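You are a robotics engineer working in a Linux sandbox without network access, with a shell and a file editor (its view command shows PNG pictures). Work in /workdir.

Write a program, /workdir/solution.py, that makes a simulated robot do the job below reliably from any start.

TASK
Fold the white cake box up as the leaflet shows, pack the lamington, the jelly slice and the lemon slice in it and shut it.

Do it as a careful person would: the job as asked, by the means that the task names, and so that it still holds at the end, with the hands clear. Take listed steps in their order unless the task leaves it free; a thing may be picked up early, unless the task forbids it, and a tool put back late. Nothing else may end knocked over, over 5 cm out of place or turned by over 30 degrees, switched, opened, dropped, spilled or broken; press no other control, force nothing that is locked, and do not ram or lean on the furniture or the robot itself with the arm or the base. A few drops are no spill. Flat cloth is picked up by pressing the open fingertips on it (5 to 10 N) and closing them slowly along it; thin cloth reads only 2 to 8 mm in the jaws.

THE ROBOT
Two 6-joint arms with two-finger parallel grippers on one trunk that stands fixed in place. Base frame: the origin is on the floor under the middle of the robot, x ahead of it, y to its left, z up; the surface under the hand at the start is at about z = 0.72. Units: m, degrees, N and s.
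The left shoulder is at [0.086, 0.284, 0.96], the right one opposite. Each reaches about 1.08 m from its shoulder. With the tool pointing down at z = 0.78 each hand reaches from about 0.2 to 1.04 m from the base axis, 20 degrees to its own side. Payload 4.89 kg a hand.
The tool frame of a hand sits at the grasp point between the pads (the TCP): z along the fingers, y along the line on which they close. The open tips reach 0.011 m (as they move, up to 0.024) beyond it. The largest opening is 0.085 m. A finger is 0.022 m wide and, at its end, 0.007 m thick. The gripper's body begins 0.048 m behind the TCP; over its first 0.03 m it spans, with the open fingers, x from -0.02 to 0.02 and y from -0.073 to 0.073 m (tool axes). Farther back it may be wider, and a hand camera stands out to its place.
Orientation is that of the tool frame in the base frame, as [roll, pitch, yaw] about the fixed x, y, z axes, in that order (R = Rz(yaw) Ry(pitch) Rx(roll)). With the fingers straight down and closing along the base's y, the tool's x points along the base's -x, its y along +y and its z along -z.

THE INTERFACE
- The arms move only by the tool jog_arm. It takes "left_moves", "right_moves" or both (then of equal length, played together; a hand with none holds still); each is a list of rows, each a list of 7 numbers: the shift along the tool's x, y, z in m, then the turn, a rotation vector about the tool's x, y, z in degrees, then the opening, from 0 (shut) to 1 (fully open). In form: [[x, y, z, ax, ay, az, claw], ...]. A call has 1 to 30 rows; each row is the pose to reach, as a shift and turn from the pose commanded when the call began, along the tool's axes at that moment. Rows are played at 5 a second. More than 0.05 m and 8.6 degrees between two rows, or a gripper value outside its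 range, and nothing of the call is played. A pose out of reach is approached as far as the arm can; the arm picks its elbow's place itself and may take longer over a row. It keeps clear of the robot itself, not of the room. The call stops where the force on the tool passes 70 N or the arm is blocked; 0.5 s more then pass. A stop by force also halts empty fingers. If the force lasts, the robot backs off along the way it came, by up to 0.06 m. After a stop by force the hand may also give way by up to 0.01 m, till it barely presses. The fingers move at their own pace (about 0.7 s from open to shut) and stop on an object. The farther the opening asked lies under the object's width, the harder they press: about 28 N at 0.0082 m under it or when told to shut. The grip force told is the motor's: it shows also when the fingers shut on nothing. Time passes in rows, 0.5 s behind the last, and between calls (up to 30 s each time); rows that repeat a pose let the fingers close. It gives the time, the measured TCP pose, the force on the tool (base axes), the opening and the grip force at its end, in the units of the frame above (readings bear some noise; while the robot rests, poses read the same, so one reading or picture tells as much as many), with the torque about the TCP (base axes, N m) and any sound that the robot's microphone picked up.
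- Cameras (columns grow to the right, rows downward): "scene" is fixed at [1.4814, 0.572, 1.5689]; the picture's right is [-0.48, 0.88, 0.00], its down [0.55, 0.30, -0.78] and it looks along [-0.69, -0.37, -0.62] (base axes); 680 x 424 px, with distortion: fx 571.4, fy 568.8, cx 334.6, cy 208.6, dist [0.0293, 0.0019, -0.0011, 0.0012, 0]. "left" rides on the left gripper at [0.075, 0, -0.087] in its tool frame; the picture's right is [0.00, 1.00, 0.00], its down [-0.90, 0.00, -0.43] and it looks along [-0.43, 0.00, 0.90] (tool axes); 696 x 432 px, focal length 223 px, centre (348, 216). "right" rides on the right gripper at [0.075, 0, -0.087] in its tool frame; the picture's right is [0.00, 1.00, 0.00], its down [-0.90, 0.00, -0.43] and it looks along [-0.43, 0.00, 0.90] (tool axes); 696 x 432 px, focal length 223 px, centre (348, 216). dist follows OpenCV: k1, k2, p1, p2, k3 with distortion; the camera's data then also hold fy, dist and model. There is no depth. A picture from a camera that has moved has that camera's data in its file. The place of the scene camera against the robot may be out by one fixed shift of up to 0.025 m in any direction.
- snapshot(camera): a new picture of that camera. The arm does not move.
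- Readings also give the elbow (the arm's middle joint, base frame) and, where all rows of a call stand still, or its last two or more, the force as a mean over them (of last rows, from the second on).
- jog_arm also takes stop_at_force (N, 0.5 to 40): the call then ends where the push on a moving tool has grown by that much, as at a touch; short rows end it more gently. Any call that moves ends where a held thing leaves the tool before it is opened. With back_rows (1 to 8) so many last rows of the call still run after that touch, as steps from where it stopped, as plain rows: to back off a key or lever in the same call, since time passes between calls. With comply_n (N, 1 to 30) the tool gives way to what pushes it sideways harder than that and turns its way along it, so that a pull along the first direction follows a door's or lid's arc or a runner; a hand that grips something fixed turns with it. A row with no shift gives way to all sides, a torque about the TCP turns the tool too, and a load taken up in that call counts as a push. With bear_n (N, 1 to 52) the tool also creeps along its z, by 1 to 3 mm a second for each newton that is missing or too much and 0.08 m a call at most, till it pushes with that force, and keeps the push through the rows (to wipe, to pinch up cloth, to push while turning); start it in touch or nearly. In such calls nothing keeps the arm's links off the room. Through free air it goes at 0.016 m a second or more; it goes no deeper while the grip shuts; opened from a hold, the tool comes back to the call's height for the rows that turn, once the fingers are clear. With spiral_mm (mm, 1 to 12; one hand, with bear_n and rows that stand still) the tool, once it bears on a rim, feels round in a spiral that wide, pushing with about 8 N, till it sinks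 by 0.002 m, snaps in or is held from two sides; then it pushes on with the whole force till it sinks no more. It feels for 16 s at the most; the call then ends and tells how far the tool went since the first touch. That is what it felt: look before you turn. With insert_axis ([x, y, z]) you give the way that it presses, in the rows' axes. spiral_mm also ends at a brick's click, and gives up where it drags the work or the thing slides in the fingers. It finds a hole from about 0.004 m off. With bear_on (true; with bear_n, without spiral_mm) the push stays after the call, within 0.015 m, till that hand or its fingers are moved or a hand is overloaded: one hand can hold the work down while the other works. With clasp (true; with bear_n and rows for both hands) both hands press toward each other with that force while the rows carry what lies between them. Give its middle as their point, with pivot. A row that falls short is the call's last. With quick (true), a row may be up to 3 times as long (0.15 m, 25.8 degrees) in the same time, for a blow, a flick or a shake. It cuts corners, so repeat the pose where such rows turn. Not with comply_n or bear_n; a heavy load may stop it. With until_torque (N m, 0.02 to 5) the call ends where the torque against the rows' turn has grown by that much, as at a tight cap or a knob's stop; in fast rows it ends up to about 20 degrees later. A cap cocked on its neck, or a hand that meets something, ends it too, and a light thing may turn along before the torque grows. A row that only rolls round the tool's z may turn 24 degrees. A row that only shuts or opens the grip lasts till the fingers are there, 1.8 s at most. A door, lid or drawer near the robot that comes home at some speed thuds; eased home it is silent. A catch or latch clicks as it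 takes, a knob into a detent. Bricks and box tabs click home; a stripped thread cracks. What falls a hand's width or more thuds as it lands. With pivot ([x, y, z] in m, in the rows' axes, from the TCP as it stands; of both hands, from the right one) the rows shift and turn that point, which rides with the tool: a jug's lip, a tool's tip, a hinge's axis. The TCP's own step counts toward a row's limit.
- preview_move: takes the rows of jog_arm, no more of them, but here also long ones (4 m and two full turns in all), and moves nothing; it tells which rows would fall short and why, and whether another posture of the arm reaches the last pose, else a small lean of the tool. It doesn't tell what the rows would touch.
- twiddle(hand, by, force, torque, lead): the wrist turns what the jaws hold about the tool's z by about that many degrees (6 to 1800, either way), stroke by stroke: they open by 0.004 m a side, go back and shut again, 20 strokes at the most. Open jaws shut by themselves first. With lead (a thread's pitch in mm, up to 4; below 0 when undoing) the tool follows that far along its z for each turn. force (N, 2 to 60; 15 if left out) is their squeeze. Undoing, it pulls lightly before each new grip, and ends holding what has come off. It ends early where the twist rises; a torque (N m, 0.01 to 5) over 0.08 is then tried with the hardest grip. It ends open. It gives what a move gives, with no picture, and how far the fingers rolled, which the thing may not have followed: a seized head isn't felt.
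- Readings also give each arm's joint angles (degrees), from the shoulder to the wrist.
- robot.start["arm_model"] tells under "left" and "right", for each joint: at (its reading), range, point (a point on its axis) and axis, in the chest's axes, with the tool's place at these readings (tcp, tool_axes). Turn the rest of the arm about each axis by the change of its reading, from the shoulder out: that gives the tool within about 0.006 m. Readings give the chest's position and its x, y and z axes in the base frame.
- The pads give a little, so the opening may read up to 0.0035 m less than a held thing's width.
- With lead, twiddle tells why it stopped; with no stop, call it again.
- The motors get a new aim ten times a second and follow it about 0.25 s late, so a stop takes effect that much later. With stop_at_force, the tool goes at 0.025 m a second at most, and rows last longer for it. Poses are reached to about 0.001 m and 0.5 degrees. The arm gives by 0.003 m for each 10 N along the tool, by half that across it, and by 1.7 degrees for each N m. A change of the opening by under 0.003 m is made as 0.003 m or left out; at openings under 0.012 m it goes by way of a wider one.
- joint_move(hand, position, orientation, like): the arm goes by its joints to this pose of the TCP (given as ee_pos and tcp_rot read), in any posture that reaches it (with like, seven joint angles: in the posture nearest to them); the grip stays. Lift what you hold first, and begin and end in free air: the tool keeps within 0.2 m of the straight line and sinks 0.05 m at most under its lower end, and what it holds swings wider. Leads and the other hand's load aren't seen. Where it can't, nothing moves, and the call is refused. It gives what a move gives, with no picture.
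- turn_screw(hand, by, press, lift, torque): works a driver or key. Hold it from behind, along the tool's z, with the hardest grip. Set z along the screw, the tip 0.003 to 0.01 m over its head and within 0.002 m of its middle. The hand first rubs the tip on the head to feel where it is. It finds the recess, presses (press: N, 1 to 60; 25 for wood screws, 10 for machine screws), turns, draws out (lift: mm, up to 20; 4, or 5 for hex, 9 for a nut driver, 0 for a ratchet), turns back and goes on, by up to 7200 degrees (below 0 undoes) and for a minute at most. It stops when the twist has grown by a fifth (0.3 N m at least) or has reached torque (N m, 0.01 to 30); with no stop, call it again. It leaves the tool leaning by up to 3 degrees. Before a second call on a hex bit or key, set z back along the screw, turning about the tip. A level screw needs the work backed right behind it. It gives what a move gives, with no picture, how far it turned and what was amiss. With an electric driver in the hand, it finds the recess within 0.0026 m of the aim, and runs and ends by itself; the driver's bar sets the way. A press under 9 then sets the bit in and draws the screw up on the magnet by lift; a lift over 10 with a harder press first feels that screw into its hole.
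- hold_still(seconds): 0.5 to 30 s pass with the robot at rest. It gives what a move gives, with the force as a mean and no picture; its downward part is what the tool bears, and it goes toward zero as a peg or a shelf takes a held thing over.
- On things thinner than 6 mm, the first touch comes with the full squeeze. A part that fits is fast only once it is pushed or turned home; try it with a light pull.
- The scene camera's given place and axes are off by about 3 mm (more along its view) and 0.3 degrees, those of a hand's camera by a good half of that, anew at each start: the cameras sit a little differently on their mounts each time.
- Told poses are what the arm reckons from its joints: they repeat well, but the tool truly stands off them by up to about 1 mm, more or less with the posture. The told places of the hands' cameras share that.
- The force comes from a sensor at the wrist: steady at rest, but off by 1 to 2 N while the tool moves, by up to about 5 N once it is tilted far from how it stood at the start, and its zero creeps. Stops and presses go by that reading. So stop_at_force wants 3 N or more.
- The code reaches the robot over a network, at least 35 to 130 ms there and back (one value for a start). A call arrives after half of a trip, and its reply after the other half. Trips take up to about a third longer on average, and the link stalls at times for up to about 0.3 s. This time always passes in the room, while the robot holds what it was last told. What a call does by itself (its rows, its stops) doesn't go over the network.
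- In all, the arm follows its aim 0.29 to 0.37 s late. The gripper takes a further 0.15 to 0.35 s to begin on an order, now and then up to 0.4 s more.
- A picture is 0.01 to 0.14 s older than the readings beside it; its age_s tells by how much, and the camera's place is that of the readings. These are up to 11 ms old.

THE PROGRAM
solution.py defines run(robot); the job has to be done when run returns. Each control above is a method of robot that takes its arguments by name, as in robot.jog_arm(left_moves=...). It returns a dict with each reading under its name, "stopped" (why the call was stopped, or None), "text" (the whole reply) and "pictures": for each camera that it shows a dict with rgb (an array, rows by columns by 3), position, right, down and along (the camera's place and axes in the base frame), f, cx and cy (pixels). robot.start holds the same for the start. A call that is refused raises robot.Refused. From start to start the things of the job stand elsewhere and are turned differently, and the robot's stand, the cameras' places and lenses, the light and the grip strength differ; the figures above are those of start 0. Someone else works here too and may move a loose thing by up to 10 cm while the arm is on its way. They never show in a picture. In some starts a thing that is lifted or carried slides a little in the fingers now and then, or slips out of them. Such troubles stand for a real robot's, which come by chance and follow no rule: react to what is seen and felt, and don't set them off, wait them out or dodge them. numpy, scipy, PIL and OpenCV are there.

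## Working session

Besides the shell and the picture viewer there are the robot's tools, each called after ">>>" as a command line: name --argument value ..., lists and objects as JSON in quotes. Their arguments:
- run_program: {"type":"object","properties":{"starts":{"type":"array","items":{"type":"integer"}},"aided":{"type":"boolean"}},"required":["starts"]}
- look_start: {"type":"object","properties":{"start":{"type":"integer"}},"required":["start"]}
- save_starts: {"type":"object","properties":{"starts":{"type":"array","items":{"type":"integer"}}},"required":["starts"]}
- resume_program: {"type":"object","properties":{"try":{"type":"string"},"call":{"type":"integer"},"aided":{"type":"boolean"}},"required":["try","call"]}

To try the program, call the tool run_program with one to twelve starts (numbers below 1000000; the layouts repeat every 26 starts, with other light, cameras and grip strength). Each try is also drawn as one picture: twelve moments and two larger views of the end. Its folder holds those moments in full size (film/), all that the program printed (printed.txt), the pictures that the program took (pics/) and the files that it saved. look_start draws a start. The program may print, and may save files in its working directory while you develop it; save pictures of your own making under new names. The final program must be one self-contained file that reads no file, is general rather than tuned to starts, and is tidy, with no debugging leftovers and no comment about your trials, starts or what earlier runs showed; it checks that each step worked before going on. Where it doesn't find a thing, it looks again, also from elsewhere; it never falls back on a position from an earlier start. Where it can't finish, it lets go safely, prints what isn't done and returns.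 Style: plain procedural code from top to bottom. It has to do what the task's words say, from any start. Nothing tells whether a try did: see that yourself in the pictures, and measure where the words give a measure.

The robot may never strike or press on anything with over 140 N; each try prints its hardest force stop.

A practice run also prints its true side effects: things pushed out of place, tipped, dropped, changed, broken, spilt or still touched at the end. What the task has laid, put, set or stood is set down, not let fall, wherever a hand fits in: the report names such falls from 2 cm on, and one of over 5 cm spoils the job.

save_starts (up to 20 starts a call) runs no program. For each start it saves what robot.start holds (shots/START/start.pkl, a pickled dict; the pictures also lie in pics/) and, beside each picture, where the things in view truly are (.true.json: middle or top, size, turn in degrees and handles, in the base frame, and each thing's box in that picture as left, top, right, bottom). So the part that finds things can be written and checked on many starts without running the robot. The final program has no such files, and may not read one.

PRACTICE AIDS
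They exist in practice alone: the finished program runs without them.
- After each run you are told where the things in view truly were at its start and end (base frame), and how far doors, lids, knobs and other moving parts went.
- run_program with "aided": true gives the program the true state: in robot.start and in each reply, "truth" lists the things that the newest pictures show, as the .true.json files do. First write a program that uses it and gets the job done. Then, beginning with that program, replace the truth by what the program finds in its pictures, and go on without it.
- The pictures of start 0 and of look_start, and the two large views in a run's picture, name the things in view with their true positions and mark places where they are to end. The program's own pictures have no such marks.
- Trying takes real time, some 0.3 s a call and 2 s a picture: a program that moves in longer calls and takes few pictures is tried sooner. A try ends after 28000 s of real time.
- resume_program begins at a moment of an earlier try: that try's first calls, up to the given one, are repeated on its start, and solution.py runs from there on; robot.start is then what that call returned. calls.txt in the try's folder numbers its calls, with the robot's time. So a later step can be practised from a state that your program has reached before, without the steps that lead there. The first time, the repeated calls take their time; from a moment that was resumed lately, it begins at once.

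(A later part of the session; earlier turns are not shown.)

```bash
cd /workdir && cat parts/c_box.py parts/e_fold.py
```

```text
# ---------------------------------------------------------------- the box's shape

SIDE = {1: "left", -1: "right"}
END = {1: "front", -1: "back"}


def both_halves(half):
    return half + [(x, -y) for x, y in half[::-1]]


def blank_panels():
    """Each panel: its parent, a point of its crease, the bearing in which it lies, its outline."""
    rim, roll, hinge = HALF_X + WALL, HALF_X + WALL + TOP, -HALF_X - WALL
    tip, nose = roll + INNER, hinge - LID
    panels = {
        "floor": (None, (0, 0), 0, both_halves([(HALF_X, HALF_Y), (-HALF_X, HALF_Y)])),
        "front wall": ("floor", (HALF_X, 0), 0, both_halves([(rim, HALF_Y), (HALF_X, HALF_Y)])),
        "wall top": ("front wall", (rim, 0), 0, both_halves([(roll, 78), (rim, 78)])),
        "inner wall": ("wall top", (roll, 0), 0, both_halves(
            [(tip, 27), (tip + 3, 29), (tip + 3, 60), (tip, 62), (tip, 75.5), (roll, 78)])),
        "back wall": ("floor", (-HALF_X, 0), 180, both_halves([(-HALF_X, HALF_Y), (hinge, HALF_Y)])),
        "lid": ("back wall", (hinge, 0), 180, both_halves([(hinge, LID_HALF), (nose, LID_HALF)])),
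        "flap": ("lid", (nose, 0), 180, both_halves([(nose, 72), (nose - FLAP, 60)])),
    }
    for sy in SIDE:
        edge = HALF_Y + WALL - 0.7
        outline = [(EAR_X, HALF_Y), (EAR_X, edge), (-EAR_X, edge), (-EAR_X, HALF_Y)]
        panels[f"{SIDE[sy]} side"] = ("floor", (0, sy * HALF_Y), sy * 90, [(x, sy * y) for x, y in outline])
        outline = [(-145.5, LID_HALF), (-148, 87.5), (-158.5, 100), (-175.5, 111.3), (-194, 121), (-277, 121), (-293.8, LID_HALF)]
        panels[f"{SIDE[sy]} wing"] = ("lid", (-225, sy * LID_HALF), sy * 90, [(x, sy * y) for x, y in outline])
        for sx in END:
            outline = [(EAR_X, 85), (142, 85), (142, 121.7), (123, 131.7), (EAR_X, 131.7)]
            panels[f"{SIDE[sy]} {END[sx]} ear"] = (f"{SIDE[sy]} side", (sx * EAR_X, sy * 108), 90 - sx * 90,
                                                   [(sx * x, sy * y) for x, y in outline])
    return panels


PANELS = blank_panels()


def panel_frame(name, folds):
    """The turn and shift that take a panel from the flat blank to where these folds put it."""
    parent, crease, outward, _ = PANELS[name]
    if parent is None:
        return np.eye(3), np.zeros(3)
    turn = turn_about(np.cross(heading(outward), UP), folds.get(name, 0.0))
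    crease = np.array([*crease, CARD / 2])
    outer, shift = panel_frame(parent, folds)
    return outer @ turn, outer @ (crease - turn @ crease) + shift


def on_panel(name, points, folds, depth=CARD / 2):
    """Points (x, y) of the flat blank, on a folded panel; depth is 0 on its outer face."""
    turn, shift = panel_frame(name, folds)
    points = np.asarray(points, float)
    return np.concatenate([points, np.full((*points.shape[:-1], 1), depth)], -1) @ turn.T + shift


def panel_grid(name, pitch):
    """Points all over a flat panel and along its outline."""
    outline = np.array(PANELS[name][3], float)
    low, high = outline.min(0), outline.max(0)
    grid = np.mgrid[low[0]:high[0]:pitch, low[1]:high[1]:pitch].reshape(2, -1).T
    inside = [cv2.pointPolygonTest(outline.astype(np.float32), (float(x), float(y)), False) >= 0 for x, y in grid]
    rim = [np.linspace(a, b, int(np.linalg.norm(b - a) / pitch) + 2) for a, b in zip(outline, np.roll(outline, -1, 0))]
    return np.vstack([grid[inside], *rim])


PANEL_GRIDS = {name: panel_grid(name, 9.0) for name in PANELS}


def standing_card(*changes, only=PANELS):
    """A search tree of the card that stands up now, or will after each of these changes of its folds."""
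    points = np.vstack([on_panel(name, PANEL_GRIDS[name], {**S.folds, **change})
                        for change in ({}, *changes) for name in only])
    points = points[points[:, 2] > 10]
    return cKDTree(to_base(points)) if len(points) else None


def set_folds(folds):
    """Note how the creases stand, and so how high the hands must travel."""
    S.folds.update(folds)
    S.over = 75 + max(40, *(on_panel(name, PANELS[name][3], S.folds)[:, 2].max() for name in PANELS))


# ---------------------------------------------------------------- one hand holds, the other works

def presses(spots):
    """Ways to press on one of these spots (cost, x, y) of the card: the cost, and the pose with its way out."""
    leans = [(0, way) for way in range(0, 180, 45)] + [(lean, way) for lean in (12, 22, 32) for way in range(0, 360, 45)]
    rows = np.array([(cost + 0.15 * lean, x, y, CARD + 0.2 * lean, way + flip, *(lean * heading(way)))
                     for cost, x, y in spots for lean, way in leans for flip in (0, 180)])
    poses = pose_at(rows[:, 1:4], rows[:, 4], rows[:, 5:])
    return rows[:, 0], np.stack([poses, raised(poses, 90)], 1)


def usable_holds(hand, holds, card):
    """The holds that this hand has room for, the best first, with the spheres of its arm."""
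    costs, poses = holds
    arm = arm_spheres(hand, poses.reshape(-1, 7))
    room = np.minimum(room_clearance(arm), clearance(arm, card) + 10).reshape(len(poses), -1).min(1).clip(max=20)
    order = [k for k in np.argsort(costs - room) if room[k] > 3]
    return costs[order], room[order], poses[order, 0], arm.centres[::poses.shape[1]][order]


def gaps(arm, others):
    """The room between an arm in all of its poses and each of many standing arms."""
    middle = others.mean((0, 1))
    a, b = (arm.centres - middle).reshape(-1, 3).astype(np.float32), (others - middle).reshape(-1, 3).astype(np.float32)
    distance = np.sqrt(np.maximum((a * a).sum(1)[:, None] + (b * b).sum(1) - 2 * a @ b.T, 0))
    nearest = (distance - np.tile(arm.radii, len(arm.centres)).astype(np.float32)[:, None]).min(0)
    return (nearest.reshape(len(others), -1) - arm.radii).min(1)


def passable(worker, path, hold):
    """Whether the arms get past each other to this work, one of them straight from its parking place, and away again."""
    def free(start, *legs):
        return mutual_clearance(*arms_along(start, legs)).min() > 0

    holder, (first, last), hold = other(worker), unwound(worker, [path[0], path[-1]]), unwound(other(worker), hold)[0]
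    above = {worker: overhead(worker, first, S.over), holder: overhead(holder, hold, S.over)}
    return (free({**above, holder: raised(hold, 105)}, {holder: hold})
            and free({worker: raised(last, 100), holder: hold + [0, 0, 30, 0, 0, 0, 0]}, {**above, worker: overhead(worker, last, S.over)})
            and any(free({**above, hand: parked(hand, S.over)}, {hand: above[hand]}) for hand in HANDS))


def choose_hands(job, enough=np.inf):
    """Share out a job (ways to work, holds, card to keep off) for the most room, or just enough; None if there is none."""
    ways, holds, card = job
    best = None
    for worker in HANDS:
        usable = None
        for cost, style, path in ways:
            poses = filled([raised(path[0], S.over), *path], 40, 15)
            unlike = np.unique(np.round(poses / [4, 4, 4, 4, 2, 2, 0.2]), return_index=True, axis=0)[1]
            arm = arm_spheres(worker, poses[np.sort(unlike)])
            own_room = min(path_clearance(arm).min(), 20)
            if own_room <= 0 or own_room < enough < np.inf:
                continue
            costs, rooms, poses, spheres = usable = usable or usable_holds(other(worker), holds, card)
            for k in range(0, len(costs), 16):
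                part = slice(k, k + 16)
                room = np.minimum(rooms[part], own_room)
                if best and (room - costs[part]).max() - cost <= best.score and enough == np.inf:
                    continue
                room = np.minimum(room, gaps(arm, spheres[part]))
                score = np.where(room > 0, room - (costs[part] + cost if enough == np.inf else 0), -np.inf)
                hold = poses[part][score.argmax()]
                if score.max() > (best.score if best else -np.inf) and passable(worker, path, hold):
                    best = SimpleNamespace(score=score.max(), worker=worker, holder=other(worker), style=style, start=path[0], hold=hold)
                if best and best.score >= enough:
                    return best
    return best


def press(hand, pose, push):
    """Come down on the card at this pose and keep bearing on it; tell whether it was there."""
    if stroke(hand, [pose + [0, 0, 5, 0, 0, 0, 0]], stop_at_force=8):
        return False
    if not stroke(hand, [pose - [0, 0, 6, 0, 0, 0, 0]], step=2.0, stop_at_force=4):
        return False
    down = tool_axes(S.pose[hand]).T @ -UP
    play({hand: [S.pose[hand]] * 4}, bear_n=push, bear_on=True, insert_axis=down.tolist())
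    S.holding = hand
    return True


def let_go():
    """Lift the holding hand off the card."""
    if S.holding:
        hand, S.holding = S.holding, None
        stroke(hand, [S.pose[hand] + [0, 0, rise, 0, 0, 0, 0] for rise in (10, 16, 30)], step=8.0)
        S.pose[hand] = measured_pose(hand)


def set_up(name, push):
    """Bring the hands to the job on a panel, with one of them holding the box down; give the other and its style."""
    for _ in range(4):
        choice, planned = make_room(name), S.box
        note(name, "choice", round(choice.score), choice.worker, choice.style, "hold", to_box(choice.hold[:3]).round(), (choice.hold[3] - S.box[2]).round(), choice.hold[4:6].round())
        travel({choice.holder: raised(choice.hold, 105), choice.worker: raised(choice.start, S.over)})
        if not see_box(HANDS):
            find_box()
        elif apart(planned, S.box) < 10:
            hold = shifted(choice.hold, planned, S.box)
            stroke(choice.holder, [raised(hold, 105)])
            if press(choice.holder, hold, push) and see_box([choice.worker]) and apart(planned, S.box) < 12:
                return choice.worker, choice.style
            let_go()
    raise Failed("the box could not be held down")


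def finish(name, folds):
    """Lift both hands off the box and see how the panel stays."""
    let_go()
    set_folds(folds)
    glide([{hand: overhead(hand, S.pose[hand], S.over) for hand in HANDS}])
    find_box(name)


def dwell(seconds):
    S.last = S.robot.hold_still(seconds=seconds)
    trace()


# ---------------------------------------------------------------- raising a flat panel

JAW = 85.0          # the widest opening
FINGER = 12.0       # thickness of a finger with the block behind its pad

# Card springs back by about two fifths, so each crease is bent well past the angle that it is to keep.
# For each panel: its width, the angle to bend it to, the seconds to keep it there, and where to hold the blank.
FLAT = {"flap": (FLAP, 122, 3, [(0, -185, 0), (2, -200, 0), (1, -185, 25), (1, -185, -25), (3, -150, 0)])}
for sy in SIDE:
    FLAT[f"{SIDE[sy]} side"] = (WALL, 152, 5, [(0, 0, -sy * 45), (2, 0, -sy * 30), (3, 30, -sy * 45), (3, -30, -sy * 45)])
    FLAT[f"{SIDE[sy]} wing"] = (WING, 161, 5, [(0, -225, -sy * 40), (2, -225, -sy * 25), (1, -195, -sy * 40), (1, -255, -sy * 40)])


def further(name):
    """How much further than usual to bend a panel that has sprung back too far."""
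    fold = S.folds.get(name, 0)
    return min((STEPS[name].after[name] - fold) / 0.6, 7) if fold > 45 else 0


def pad_poses(name, skew, along=0.0):
    """A maker of poses for work across the crease of a panel, with the fingers closing across it.

    It takes the distance out from the crease and the height of the lower edge of the outer finger's pad,
    the gap between the pads, and the outward lean of the wrist.
    """
    _, crease, outward, _ = PANELS[name]

    def pad(distance, height, gap=66.0, lean=3.5):
        point = np.array([*crease, height]) + distance * heading(outward) + along * heading(outward + 90)
        return pose_at(point, outward + skew, lean * heading(outward), gap / JAW, (0, gap / 2 * sind(skew)))
    return pad


def lift_edge(hand, name, width, skew, squeeze=15.0, clear=6.0):
    """Press the pad on the edge of a flat panel, lift it by friction till its crease takes a set, and get under it.

    The box gives way to the push a little, so its place is taken anew from where the pad feels the edge.
    """
    pad, out = pad_poses(name, skew), heading(PANELS[name][2])
    for _ in range(3):
        glide([{hand: pad(width + clear, 9)}])
        if not stroke(hand, [pad(width + clear, -5)], step=2.0, stop_at_force=3):
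            raise Failed("no table under the lifting hand")
        low = fingertip(hand, (0, 33 * sind(skew)))[2] - 0.4
        rest = force(hand) @ out
        reach = width - squeeze / 2.8
        for _ in range(3):
            stroke(hand, [pad(reach, low)] * 2, step=2.5)
            missing = squeeze - (force(hand) @ out - rest)
            note("  edge", low, reach - width, fingertip(hand, (0, 33 * sind(skew))), force(hand))
            if abs(missing) < 3.0:
                break
            reach -= np.clip(missing / 2.6, -3, 4)
        slid = (fingertip(hand, (0, 33 * sind(skew))) - [*PANELS[name][1], 0]) @ out - width + 1.0
        stroke(hand, [pad(reach * cosd(a), low + (width + reach) / 2 * sind(a)) for a in np.linspace(0, 40, 7)])
        held = force(hand) @ out - rest > 3.0
        S.box = np.array([*to_base(np.clip(slid, -6, 1) * out)[:2], S.box[2]])
        note("  lifted", held, slid, force(hand), truth_folds())
        stroke(hand, [pad(width + 1, width * 0.62), pad(width + 8, width * 0.45), pad(width + 8, 9)], step=8.0)
        if held:
            return
    raise Failed(f"the edge of the {name} slipped off the pad")


def bend_paths(name, skew, lean):
    """The ways of a pad that takes a panel at its lifted edge and pushes it over, and comes away again."""
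    width, angle = FLAT[name][0], FLAT[name][1] + further(name)
    pad, below = pad_poses(name, skew), width * 0.2
    path = [pad(width + 6, 1.8)]
    for a in (14, 25, 37, 50, 63, 76):
        tilt = np.interp(a, [30, 80], [3.5, lean])
        height = max(1.8, CARD / 2 * (1 - cosd(a)) + width * sind(a) - below)
        on_edge = width * cosd(a) + CARD / 2 * sind(a) - below * np.tan(np.radians(tilt)) - 1.0
        on_face = (height - CARD / 2) / np.tan(np.radians(a)) + CARD / 2 / sind(a)
        path.append(pad(max(on_edge, on_face), height, np.interp(a, [35, 80], [66, 32]), tilt))
    radius = width - below
    path += [pad(radius * cosd(a) + CARD / 2 * sind(a), CARD / 2 * (1 - cosd(a)) + radius * sind(a), 32, lean)
             for a in np.linspace(90, angle, 7)]
    return path, [*path[:6:-1], pad(25, width - 8, 60, lean), pad(28, width + 25, 60, lean)]


def flat_job(name):
    ways = [(0.1 * abs(lean - 12), (skew, lean), sum(bend_paths(name, skew, lean), []))
            for lean in (12, 4, 20) for skew in (90, -90)]
    return ways, presses(FLAT[name][3]), standing_card({name: 90}, {name: FLAT[name][1]})


def fold_flat_panel(name):
    """Raise a panel that lies on the table and keep it bent well past upright, so that it stays standing."""
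    width, _, seconds, _ = FLAT[name]
    hand, (skew, lean) = set_up(name, 35)
    if S.folds.get(name, 0) < 12:
        lift_edge(hand, name, width, skew)
    over, away = bend_paths(name, skew, lean)
    stroke(hand, over)
    dwell(seconds)
    note("  pushed", force(hand), truth_folds())
    stroke(hand, away, step=12.0)
    finish(name, STEPS[name].after)


# ---------------------------------------------------------------- the ears

EARS = {f"{SIDE[sy]} {END[sx]} ear": (sx, sy) for sx in END for sy in SIDE}


def ear_paths(name, yaw, lean):
    """The fingertip's way round the crease of an ear, from outside till the ear is bent far in, and its way out."""
    sx, sy = EARS[name]
    stand = S.folds[f"{SIDE[sy]} side"]
    centre = np.array([sx * EAR_X, sy * (HALF_Y + 12 / np.tan(np.radians(stand))), 13.0])
    path = []
    for a in np.linspace(S.folds.get(name, 0.0) - 18, (158 if sx > 0 else 162) + further(name), 13):
        along, ahead = np.array([sx * cosd(a), -sy * sind(a), 0]), np.array([-sx * sind(a), -sy * cosd(a), 0])
        skew = bearing(ahead) - yaw
        tip = centre + 42 * along - (CARD / 2 + 11 * abs(cosd(skew)) + FINGER * abs(sind(skew))) * ahead
        if not path:
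            path.append(pose_at(tip - 18 * ahead, yaw, -lean * ahead))
        path.append(pose_at(tip, yaw, -lean * ahead))
    return path, [*path[-2:-9:-1], raised(path[-8], 110)]


def ear_job(name):
    sx, sy = EARS[name]
    ways = [(cost + yaw % 90 / 30, (yaw, lean), sum(ear_paths(name, yaw, lean), []))
            for cost, lean in ((0, 12), (4, 4)) for yaw in range(0, 360, 45)]
    spots = [(0, -sx * x, -sy * y) for x, y in ((30, 30), (40, 0), (0, 35), (45, 40), (-20, 45), (50, -30))]
    return ways, presses(spots), standing_card({name: 90})


def fold_ear(name):
    hand, style = set_up(name, 25)
    inward, away = ear_paths(name, *style)
    glide([{hand: inward[0]}])
    stroke(hand, inward, step=7.0)
    dwell(4)
    note("  ear", force(hand), truth_folds())
    stroke(hand, away, step=10.0)
    finish(name, STEPS[name].after)


# ---------------------------------------------------------------- the front wall

# How the creases stand once the tabs hold the front together, and how they may stand if these do not.
TRAY = {"front wall": 90, "wall top": 84, "inner wall": 96, "left side": 90, "right side": 90, "left front ear": 90, "right front ear": 90}
UNROLLED = [dict(zip(TRAY, (wall, top, inner, 84, 84, 86, 86)))
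            for wall in range(0, 70, 10) for top, inner in ((0, 0), (10, 10), (40, 10), (83, 9), (80, 25), (75, 38), (75, 52))]


def on_inner_wall(wall, top, inner, radius):
    """A point of the inner wall's outer face at these folds, as distance from the front crease and height."""
    folds = {"front wall": wall, "wall top": top, "inner wall": inner}
    x, _, z = on_panel("inner wall", (HALF_X + WALL + TOP + radius, 0), folds, 0)
    return np.array([x - HALF_X, z])


def roll_paths(skew):
    """The ways of the fingers that crease the front wall's top, raise the wall, turn the inner wall down and pinch it home."""
    pad, wall = pad_poses("front wall", skew), S.folds.get("front wall", 0)
    crease = [pad(WALL + TOP + INNER + 6, 1.8)]
    crease += [pad(*on_inner_wall(*folds, INNER) - [2, 8.5]) for folds in
               ((0, 8, 6), (6, 13, 9), (12, 21, 12), (17, 32, 13), (18, 45, 14), (15, 60, 14))]
    crease += [pad(*on_inner_wall(*folds, radius)) for *folds, radius in
               ((9, 78, 14, 42), (3, 98, 14, 41), (0, 118, 14, 39), (0, 138, 14, 37), (0, 150, 14, 37))]
    rise = [pad(56 * cosd(wall) + 9 + wall / 10, max(1.8, 56 * sind(wall) - 15), min(72 + wall / 4, JAW))]
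    rise += [pad(*row) for fold, *row in ((14, 52.3, 2, 72, 3), (25, 49, 12, 72, 3), (37, 43.5, 22, 76, 5), (46, 35, 31.5, 80, 12),
                                          (58, 26.5, 39.5, 82, 22), (72, 16.5, 45, 82, 33), (86, 6.4, 47, 82, 42)) if fold > wall]
    rise += [pad(5, 47, 54, 42)] * 3
    for fold, lean in ((-35, 39), (-20, 29), (-5, 18), (15, 6), (30, 0), (45, 0)):
        distance, height = on_inner_wall(90, 90, fold, 37)
        rise.append(pad(2, height - (2 - distance) * np.tan(np.radians(lean)), (2 - distance) / cosd(lean), lean))
    # The tips go below the inner wall's end before they close, or they would hold its tabs down on the floor.
    pinch = [pad(2 + min(0, gap - 10) / 2, height, gap, 0) for height, gap in
             ((20, 42), (12, 42), (6, 41), (6, 35), (6, 29), (6.3, 25), (6.8, 21), (7.4, 17), (8, 13), (8.6, 9), (9, 0)) for _ in range(3)]
    return crease, rise, pinch


def roll_job(name):
    ways = [(0, skew, sum(roll_paths(skew), [])) for skew in (90, -90)]
    return ways, presses([(0, -50, 0), (2, -35, 0), (1, -45, 20), (1, -45, -20), (2, -40, 40), (2, -40, -40)]), standing_card()


def roll_front_wall(name):
    """Raise the front wall and roll the inner wall down over the ears, till its tabs click into the floor."""
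    def show(tag):
        note(tag, fingertip(hand, (0, S.last[hand + "_width"] * 500 * sind(skew))), force(hand), round(S.last[hand + "_width"] * 1000), truth_folds())

    hand, skew = set_up(name, 35)
    pad = pad_poses(name, skew)
    if S.folds.get("wall top", 0) < 60:
        lift_edge(hand, "inner wall", INNER, skew)
        crease = roll_paths(skew)[0]
        stroke(hand, crease)
        dwell(3)
        stroke(hand, [*crease[:6:-1], pad(WALL + 30, 35), pad(WALL + 25, 12)], step=12.0)
        show("  creased")
    else:
        behind = roll_paths(skew)[1][0]
        glide([{hand: raised(behind, S.over)}, {hand: behind}], speed=20.0)
    if S.folds.get(name, 0) < 12:
        lift_edge(hand, name, WALL + CARD / 2, skew, squeeze=13.0, clear=13.0)
    _, rise, pinch = roll_paths(skew)
    stroke(hand, rise, step=4.0)
    show("  roll")
    for _ in range(3):
        for k in range(0, len(pinch), 6):
            stroke(hand, pinch[k:k + 6], step=4.0)
            show("  pinch")
        home = gap_of(hand) < 12
        if home:
            break
        stroke(hand, [pinch[6]] * 4)
    stroke(hand, [pad(-3, 5, 0, 0)] * 2 + [pad(11.6, 17, 30, 0)] * 3 if home else [pad(45, 30, JAW, 0)])
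    stroke(hand, [raised(S.pose[hand], 100)], step=10.0)
    finish(name, TRAY if home else {name: 50, "wall top": 75, "inner wall": 38})
```

```bash
cd /workdir && cat parts/f_pack.py parts/f_zmain.py parts/f_lid.py
```

```text
# ---------------------------------------------------------------- the cakes

CAKE_LENGTH, CAKE_WIDTH = BLOCKS[CAKES[0]][:2]
GRIP, NOTCH = CAKE_WIDTH - 3, 3.1    # the gap that holds a cake with 2 to 3 N, and the least step that the fingers make
CAKE_LEANS, CAKE_SKEWS = range(-48, 49, 6), range(-40, 41, 10)
# The fingers need room beside each cake, so the first goes crosswise and the others side by side behind it.
SLOTS = dict(zip(CAKES, ([(31, 0, 90), (31, 28, 90), (31, -28, 90)], [(-34, 31, 0)], [(-34, -31, 0)])))
ANY_SLOT = [(a, b, 0) for a in (-34, 0, 34) for b in range(-48, 49, 12)]
ANY_SLOT += [(b, a, 90) for a, b, _ in ANY_SLOT]


def cake_span(skew):
    """The gap at which pads that stand this much askew touch a cake."""
    return CAKE_WIDTH / cosd(skew) + 22 * np.abs(np.tan(np.radians(skew)))


def astride(hand, places, base, skews, play, touched):
    """Poses with the fingers astride a cake at one of these places, with their lean, skew, room and place."""
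    number, flip, skew, lean = np.array(list(itertools.product(range(len(places)), (0, 180), skews, CAKE_LEANS))).T
    places = np.array(places)[number]
    yaw = places[:, 2] + flip + skew
    ahead = np.stack([cosd(yaw), sind(yaw), 0 * yaw], 1)
    tips = places * [1, 1, 0] + np.outer(base + 6 + 11 * np.abs(sind(lean)), UP) - 10 * sind(lean)[:, None] * ahead
    poses = pose_at(tips, yaw, lean[:, None] * ahead, CAKE_WIDTH / JAW, place=(0, 0, 0))
    poses[:, 6] = np.minimum((cake_span(skew) + play) / JAW, 1)
    arm = arm_spheres(hand, np.stack([poses, raised(poses, 120)], 1).reshape(-1, 7))
    room = np.min([room_clearance(arm, touched), clearance(arm, standing_card()) + 8, clearance(arm, packed_cakes()) + 3], 0)
    return SimpleNamespace(poses=poses, leans=lean, skews=skew, room=room.reshape(-1, 2).min(1), places=places)


def packed_cakes():
    """A search tree of the tops of the cakes in the box."""
    tops = [to_base(to_base(block_top(name), place) - S.table * UP) for name, place in S.packed.items()]
    return cKDTree(np.vstack(tops)) if tops else None


def best_transfer(name, picks, slots, enough):
    """The best way of taking a cake to one of these slots (in the box frame), as far as they are free."""
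    frame = (*to_base((-2, 0, 0))[:2], S.box[2])
    places = np.array([(*to_base((x, y, 0), frame)[:2], frame[2] + yaw) for x, y, yaw in slots])
    if S.packed:
        places = places[packed_cakes().query(placed(block_top(name), places))[0].min(1) > 7]
    best = SimpleNamespace(score=-1000)
    for hand, pick in picks.items():
        if len(places) and pick.room.max() > -6:
            drop = astride(hand, places, CARD + 1, (0,), 7, ())
            tilt = np.abs(pick.leans[:, None] - drop.leans)
            ease = pick.room.clip(max=20) - 0.1 * np.abs(pick.leans) - 0.4 * np.abs(pick.skews)
            score = 4 + drop.room.clip(max=7) + (ease[:, None] - 0.4 * tilt if enough == np.inf else 0)
            score = np.where((pick.room[:, None] > -6) & (drop.room > 0) & (tilt < 25), score, -1000)
            i, j = np.unravel_index(score.argmax(), score.shape)
            if score[i, j] > best.score:
                best = SimpleNamespace(score=score[i, j], name=name, hand=hand, pick=pick.poses[i], drop=drop.poses[j],
                                       slot=drop.places[j], lean=pick.leans[i], skew=pick.skews[i], tilt=tilt[i, j])
    return best


def packing_plan(_, enough=np.inf):
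    """How to take the next cake and where to set it down, in a layout that suits all the cakes left; None if there is none."""
    names = [name for name in CAKES if name not in S.packed]
    picks = {name: {hand: astride(hand, [S.blocks[name][0]], S.blocks[name][1], CAKE_SKEWS, 14, (name, "board")) for hand in HANDS}
             for name in names}
    plans = []
    for turn in range(0, 360, 90):
        layout = [best_transfer(name, picks[name], [(*(turn_about(UP, turn) @ [x, y, 0])[:2], yaw + turn) for x, y, yaw in SLOTS[name]], enough)
                  for name in names]
        layout[0].score = min(transfer.score for transfer in layout)
        plans.append(layout[0])
    best = max(plans, key=lambda plan: plan.score)
    if best.score == -1000 and S.packed:
        best = best_transfer(names[0], picks[names[0]], ANY_SLOT, enough)
    return best if best.score > -1000 else None


def with_gap(pose, gap):
    return np.array([*pose[:6], gap / JAW])


def feels_cake(hand):
    """Whether the fingers press on something; the force is so small that it takes a few readings to tell."""
    forces = []
    for _ in range(4):
        dwell(0.5)
        forces.append(S.last[hand + "_gripper_force"])
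    note("  grip", gap_of(hand), forces)
    return np.mean(forces) > 0.75


def holds_cake(hand):
    """Whether the fingers hold a cake, if need be after closing by one more step, which does not crush it yet."""
    if feels_cake(hand):
        return True
    stroke(hand, [with_gap(S.pose[hand], GRIP - NOTCH)] * 3)
    return feels_cake(hand)


def take_cake(hand, name, pick, skew):
    """Come down astride a cake and close the fingers step by step, till they hold it without denting it."""
    glide([{hand: drawn_back(pick, 55)}], speed=20.0)
    if stroke(hand, [pick], step=4.0, stop_at_force=4):
        raise Failed(f"the fingers met something at the {name}")
    for gap in np.arange(GRIP, cake_span(skew) + 4, NOTCH)[::-1]:
        stroke(hand, [with_gap(pick, gap)] * 3)
    if not holds_cake(hand):
        raise Failed(f"the {name} was not between the fingers")
    S.carrier = hand
    del S.obstacles[name]


def carry(hand, goal, lean):
    """Lift the cake no higher than the card on its way asks, and bring it over the goal."""
    card = standing_card()
    way = np.linspace(S.pose[hand][:2], goal[:2], 20)
    near = np.linalg.norm(card.data[:, None, :2] - way, axis=2).min(1) < 70
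    height = max(card.data[near, 2].max(initial=0) - S.table, WALL + CARD) + 45 + 20 * abs(sind(lean))
    glide([{hand: overhead(hand, S.pose[hand], height)}], speed=20.0)
    travel({hand: [*raised(goal, height)[:6], S.pose[hand][6]]}, height, speed=25.0)
    if not holds_cake(hand):
        raise Failed("the cake slipped out of the fingers")


def set_down(hand, pose):
    """Lower the cake and let go of it, unless it meets something on the way."""
    grip = S.pose[hand][6]
    stroke(hand, [[*raised(pose, S.pose[hand][2] - S.table)[:6], grip]])
    for above, step in ((10, 4.0), (0, 2.0)):
        stopped = play({hand: filled([S.pose[hand], [*unwound(hand, pose)[0, :6] + [0, 0, above, 0, 0, 0], grip]], step)[1:]}, stop_at_force=5)
        if stopped:
            break
    note("  set down", stopped, force(hand), S.pose[hand][2] - pose[2])
    if S.pose[hand][2] > pose[2] + 14:
        raise Failed("the cake did not get down")
    stroke(hand, [with_gap(S.pose[hand], max(gap_of(hand), CAKE_WIDTH - 3) + 10)] * 4)
    S.carrier = None
    glide([{hand: raised(S.pose[hand], 150)}], speed=20.0)


def count_as_packed(name):
    """Count a cake as packed if it lies on the box's floor, clear of where the wings and the flap will come down."""
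    place = np.array([*to_box([*S.blocks[name][0][:2], 0])[:2], S.blocks[name][0][2] - S.box[2]])
    if np.abs(to_base(block_top(name), place)[:, :2] + [3, 0]).max() < 75:
        S.packed[name] = place
        note_obstacles()


def pack_cake(step):
    """Take the next cake gently by its long sides and set it down in the box."""
    for _ in range(5):
        plan = make_room(step)
        name, hand, planned = plan.name, plan.hand, S.blocks[plan.name][0]
        note(name, round(plan.score), hand, "slot", to_box([*plan.slot[:2], 0]).round(), "lean", plan.lean, "skew", plan.skew, "tilt", plan.tilt)
        travel({hand: overhead(hand, drawn_back(plan.pick, 100), 105), other(hand): parked(other(hand))})
        if see_cake(name, [hand]) and apart(planned, S.blocks[name][0]) < 15:
            break
        find_cakes()
    else:
        raise Failed(f"the {name} could not be reached")
    pick, box = shifted(plan.pick, planned, S.blocks[name][0]), S.box
    take_cake(hand, name, pick, plan.skew)
    try:
        carry(hand, plan.drop, plan.lean)
        if not (see_box(HANDS) or see_box(CAMERAS)) or apart(box, S.box) > 15:
            raise Failed("the box was not where it had been")
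        set_down(hand, shifted(plan.drop, box, S.box))
        S.blocks[name] = plan.slot + S.box - box, CARD
    except Failed as trouble:
        print(f"{name}: {trouble}")
        if holds_cake(hand):
            carry(hand, pick, plan.lean)
            set_down(hand, pick)
        else:
            S.blocks[name] = np.array([*S.pose[hand][:2], planned[2]]), 0
            clear_hands()
        find_box()
    if not see_cake(name, [hand], 20, 0.6):
        find_cake(name)
    count_as_packed(name)


# ---------------------------------------------------------------- the leaflet's steps

def two_handed(job, work, after, need, outcomes=None):
    """A step: its planner and its worker, how the creases should and may stand after it, and the fold that is good enough."""
    outcomes = outcomes or [{next(iter(after)): fold} for fold in range(-8, 125, 4)]
    return SimpleNamespace(plan=lambda name, enough=np.inf: choose_hands(job(name), enough), work=work, after=after,
                           outcomes=outcomes, need=need)


STEPS = {
    **{f"{side} side": two_handed(flat_job, fold_flat_panel, {f"{side} side": 84, f"{side} front ear": -9, f"{side} back ear": -9}, 78)
       for side in SIDE.values()},
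    **{name: two_handed(ear_job, fold_ear, {name: 88}, 78 if "front" in name else 85) for name in EARS},
    "front wall": two_handed(roll_job, roll_front_wall, TRAY, 85, [TRAY, *UNROLLED]),
    **{name: two_handed(flat_job, fold_flat_panel, {name: 92}, 87) for name in ("left wing", "right wing")},
    "flap": two_handed(flat_job, fold_flat_panel, {"flap": 66}, 55),
    "back wall": two_handed(raising_job, raise_back_wall, {"back wall": 36}, 22),
    "cakes": SimpleNamespace(plan=packing_plan, work=pack_cake, after={}),
    "lid": two_handed(shutting_job, shut_lid, SHUT, 89, [SHUT, *AJAR]),
}


def is_done(name):
    return len(S.packed) == len(CAKES) if name == "cakes" else S.folds.get(name, 0) >= STEPS[name].need


def clear_hands():
    """Open the fingers a little, lift both hands off whatever they touch and park them."""
    let_go()
    S.carrier = None
    for hand in HANDS:
        S.pose[hand] = measured_pose(hand)
        gap = gap_of(hand)
        if S.pose[hand][2] < S.table + S.over and 1.5 < gap < 45:
            stroke(hand, [with_gap(S.pose[hand], max(gap + 10, 26))] * 4)
    above = {hand: overhead(hand, S.pose[hand], S.over) for hand in HANDS}
    room = mutual_clearance(*arms_along(S.pose, [above]))
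    if room.min() >= min(room[0], 0):
        glide([above], speed=15.0)
    travel({hand: parked(hand) for hand in HANDS})


def recover(trouble, panel):
    """After a mishap, clear the hands and see how the box stands; tell whether that could be done."""
    for _ in range(3):
        print(trouble)
        try:
            clear_hands()
            find_box(panel)
            return True
        except Failed as more:
            trouble = more
    return False


def begin(robot):
    S.robot, S.last, S.table = robot, robot.start, 720.0
    S.mounts = {camera: np.zeros(6) for camera in CAMERAS}
    S.obstacles, S.folds, S.packed = {}, {}, {}
    S.holding = S.carrier = None
    read_arm_model(robot.start)
    S.pose = {hand: np.array([0, 0, 0, 0, 0, 0, 1.0]) for hand in HANDS}
    S.pose = {hand: measured_pose(hand) for hand in HANDS}
    set_folds({})


def do_steps():
    """Do the steps in their order, each again till it is seen to have worked."""
    for name, step in STEPS.items():
        for _ in range(9 if name == "cakes" else 4):
            if is_done(name):
                break
            checkpoint(name)
            try:
                step.work(name)
            except Failed as trouble:
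                if not recover(f"{name}: {trouble}", name if name in PANELS else None):
                    raise
        if not is_done(name):
            raise Failed(f"{name} did not come right")


def run(robot):
    begin(robot)
    try:
        if not (calibrate_close(survey()) or calibrate_close([])):
            raise Failed("the blank could not be made out from close by")
        do_steps()
        print("The box is folded, packed and shut.")
    except Failed as trouble:
        print(f"Stopped: {trouble}. Not done: {', '.join(name for name in STEPS if not is_done(name))}.")
    try:
        clear_hands()
    except Failed as trouble:
        print(f"The hands are not clear: {trouble}.")


# ---------------------------------------------------------------- the lid

def flap_grip(wall, lid, flap, yaw, gap=0.0, depth=18.0):
    """The pose that has the flap between the pads at these folds, with their ends this far from its crease."""
    point = on_panel("flap", (NOSE_X - depth, 0), {"back wall": wall, "lid": lid, "flap": flap})
    taut = np.array([-cosd(wall), 0, sind(wall)])
    return pose_at(point + taut, yaw, (wall + lid + flap - 90, 0, 0), gap / JAW)


def raising_paths(yaw):
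    """The ways of the fingers onto the flap, up with it, and back to let it go."""
    flap = S.folds["flap"]
    onto = [flap_grip(0, 0, flap, yaw, 28, 60), flap_grip(0, 0, flap, yaw, 28)]
    up = [flap_grip(wall, lid, flap - unbent, yaw) for wall, lid, unbent in
          ((0, 0, 0), (8, 2, 0), (18, 2, 0), (28, 2, 0), (38, 2, 0), (48, 2, 0), (58, 2, 4), (68, 2, 8), (79, 2, 13), (90, 3, 18))]
    return onto, up, [flap_grip(48, 2, flap, yaw, 40), flap_grip(48, 2, flap, yaw, 40, 60)]


def raising_job(name):
    ways = [(0, yaw, sum(raising_paths(yaw), [])) for yaw in (90, -90)]
    return ways, presses([(0, 30, 0), (0, 30, 30), (0, 30, -30), (1, 10, 0)]), standing_card({name: 45}, {name: 90, "lid": 8})


def raise_back_wall(name):
    """Take the flap and draw the lid and the back wall upright, so that the wall's crease is made."""
    hand, yaw = set_up(name, 25)
    onto, up, off = raising_paths(yaw)
    glide([{hand: onto[0]}])
    stroke(hand, onto[1:], step=10.0)
    stroke(hand, up[:1] * 4)
    if not 1.5 < gap_of(hand) < 7:
        raise Failed("the flap was not between the pads")
    stroke(hand, up[1:], step=12.0)
    note("  raise", force(hand), S.last[hand + "_width"] * 1000, truth_folds())
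    dwell(4)
    stroke(hand, up[-2:4:-1], step=15.0)
    stroke(hand, off[:1] * 3)
    stroke(hand, off[1:], step=12.0)
    finish(name, STEPS[name].after)


# How the creases stand once the lid is shut, and how they may stand if it is not.
SHUT = {"lid": 93, "back wall": 88, "flap": 86, "left back ear": 90, "right back ear": 90}
AJAR = [dict(zip(SHUT, (lid, 88, 84, 90, 90))) for lid in range(72, 90, 4)]
AJAR += [dict(zip(SHUT, (lid, wall, 68))) for lid in range(0, 72, 6) for wall in range(33, 72, 6)]


def on_lid(wall, lid, back=0.0):
    """The lid's outer face, this far back from its nose, as distance out from the back crease and height."""
    x, _, z = on_panel("lid", (NOSE_X + back, 0), {"back wall": wall, "lid": lid}, 0)
    return np.array([-HALF_X - x, z])


def shutting_paths(skew, along):
    """The ways of the fingers that push the lid over, tuck its flap in, and bring it down."""
    pad = pad_poses("back wall", skew, along)
    rest, bent = S.folds["back wall"], min(S.folds.get("lid", 0), 57)
    over = [pad(*on_lid(rest, bent) + [30, -14], 80, 10)]
    over += [pad(*on_lid(wall, bent + more) - [2.5, 14] if wall + bent <= 90 else on_lid(wall, bent + more, 30), 80, 10)
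             for wall, more in zip(np.linspace(rest, 90, 7), (0, 1, 2, 2, 3, 4, 5))]
    over += [pad(*on_lid(90, lid, 30), 80, lean) for lid, lean in ((6, 10), (15, 8), (25, 8), (35, 8), (46, 10), (57, 12)) if lid > bent + 5]
    tuck = [pad(*on_lid(90, 58, 30), 52, 12)]
    for lid, flap in ((60, 72), (63, 86), (66, 100), (70, 110), (73, 114), (77.5, 110)):
        rear = on_lid(90, lid, 30)
        x, _, z = on_panel("flap", (NOSE_X - 22, 0), {"back wall": 90, "lid": lid, "flap": flap}, 0)
        span = rear - [-HALF_X - x, z]
        tuck.append(pad(*rear, np.linalg.norm(span), -bearing(span)))
    down = [pad(*on_lid(90, lid, 29), gap, lean) for lid, gap, lean in
            ((78.5, 38, -22), (80, 46, -12), (83, 56, -2), (88, 66, 4), (91, 66, 6))]
    return over, tuck, down


def shutting_job(name):
    """The lid is worked near its middle, while the other hand presses on the front wall's top near a corner."""
    ways = [(0.3 * abs(along), (skew, along), sum(shutting_paths(skew, along), []))
            for along in (0, 12, -12, 24, -24) for skew in (90, -90)]
    rows = np.array([(0.1 * lean, HALF_X + 6.5, sy * 62, WALL + CARD + 7 * sind(lean), yaw, ahead, sy * lean, 0)
                     for sy in SIDE for yaw in (0, 180) for lean in (30, 37, 44) for ahead in (0, 8)])
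    poses = pose_at(rows[:, 1:4], rows[:, 4], rows[:, 5:])
    card = standing_card(*({"back wall": 90, "lid": lid} for lid in range(0, 70, 10)), only=("lid", "flap", "left wing", "right wing"))
    return ways, (rows[:, 0], np.stack([poses, poses + [0, 0, 30, 0, 0, 0, 0]], 1)), card


def shut_lid(name):
    """Bring the lid over with its wings inside the sides, tuck the flap in behind the front wall and press it home."""
    hand, style = set_up(name, 30)
    over, tuck, down = shutting_paths(*style)
    glide([{hand: over[0]}])
    stroke(hand, over[1:], step=10.0)
    note("  over", force(hand), truth_folds())
    stroke(hand, tuck[:1] * 2)
    stroke(hand, tuck[1:])
    note("  tuck", force(hand), truth_folds())
    stroke(hand, down)
    dwell(4)
    note("  down", force(hand), truth_folds())
    stroke(hand, [raised(down[-1], 150)], step=10.0)
    finish(name, SHUT)
```

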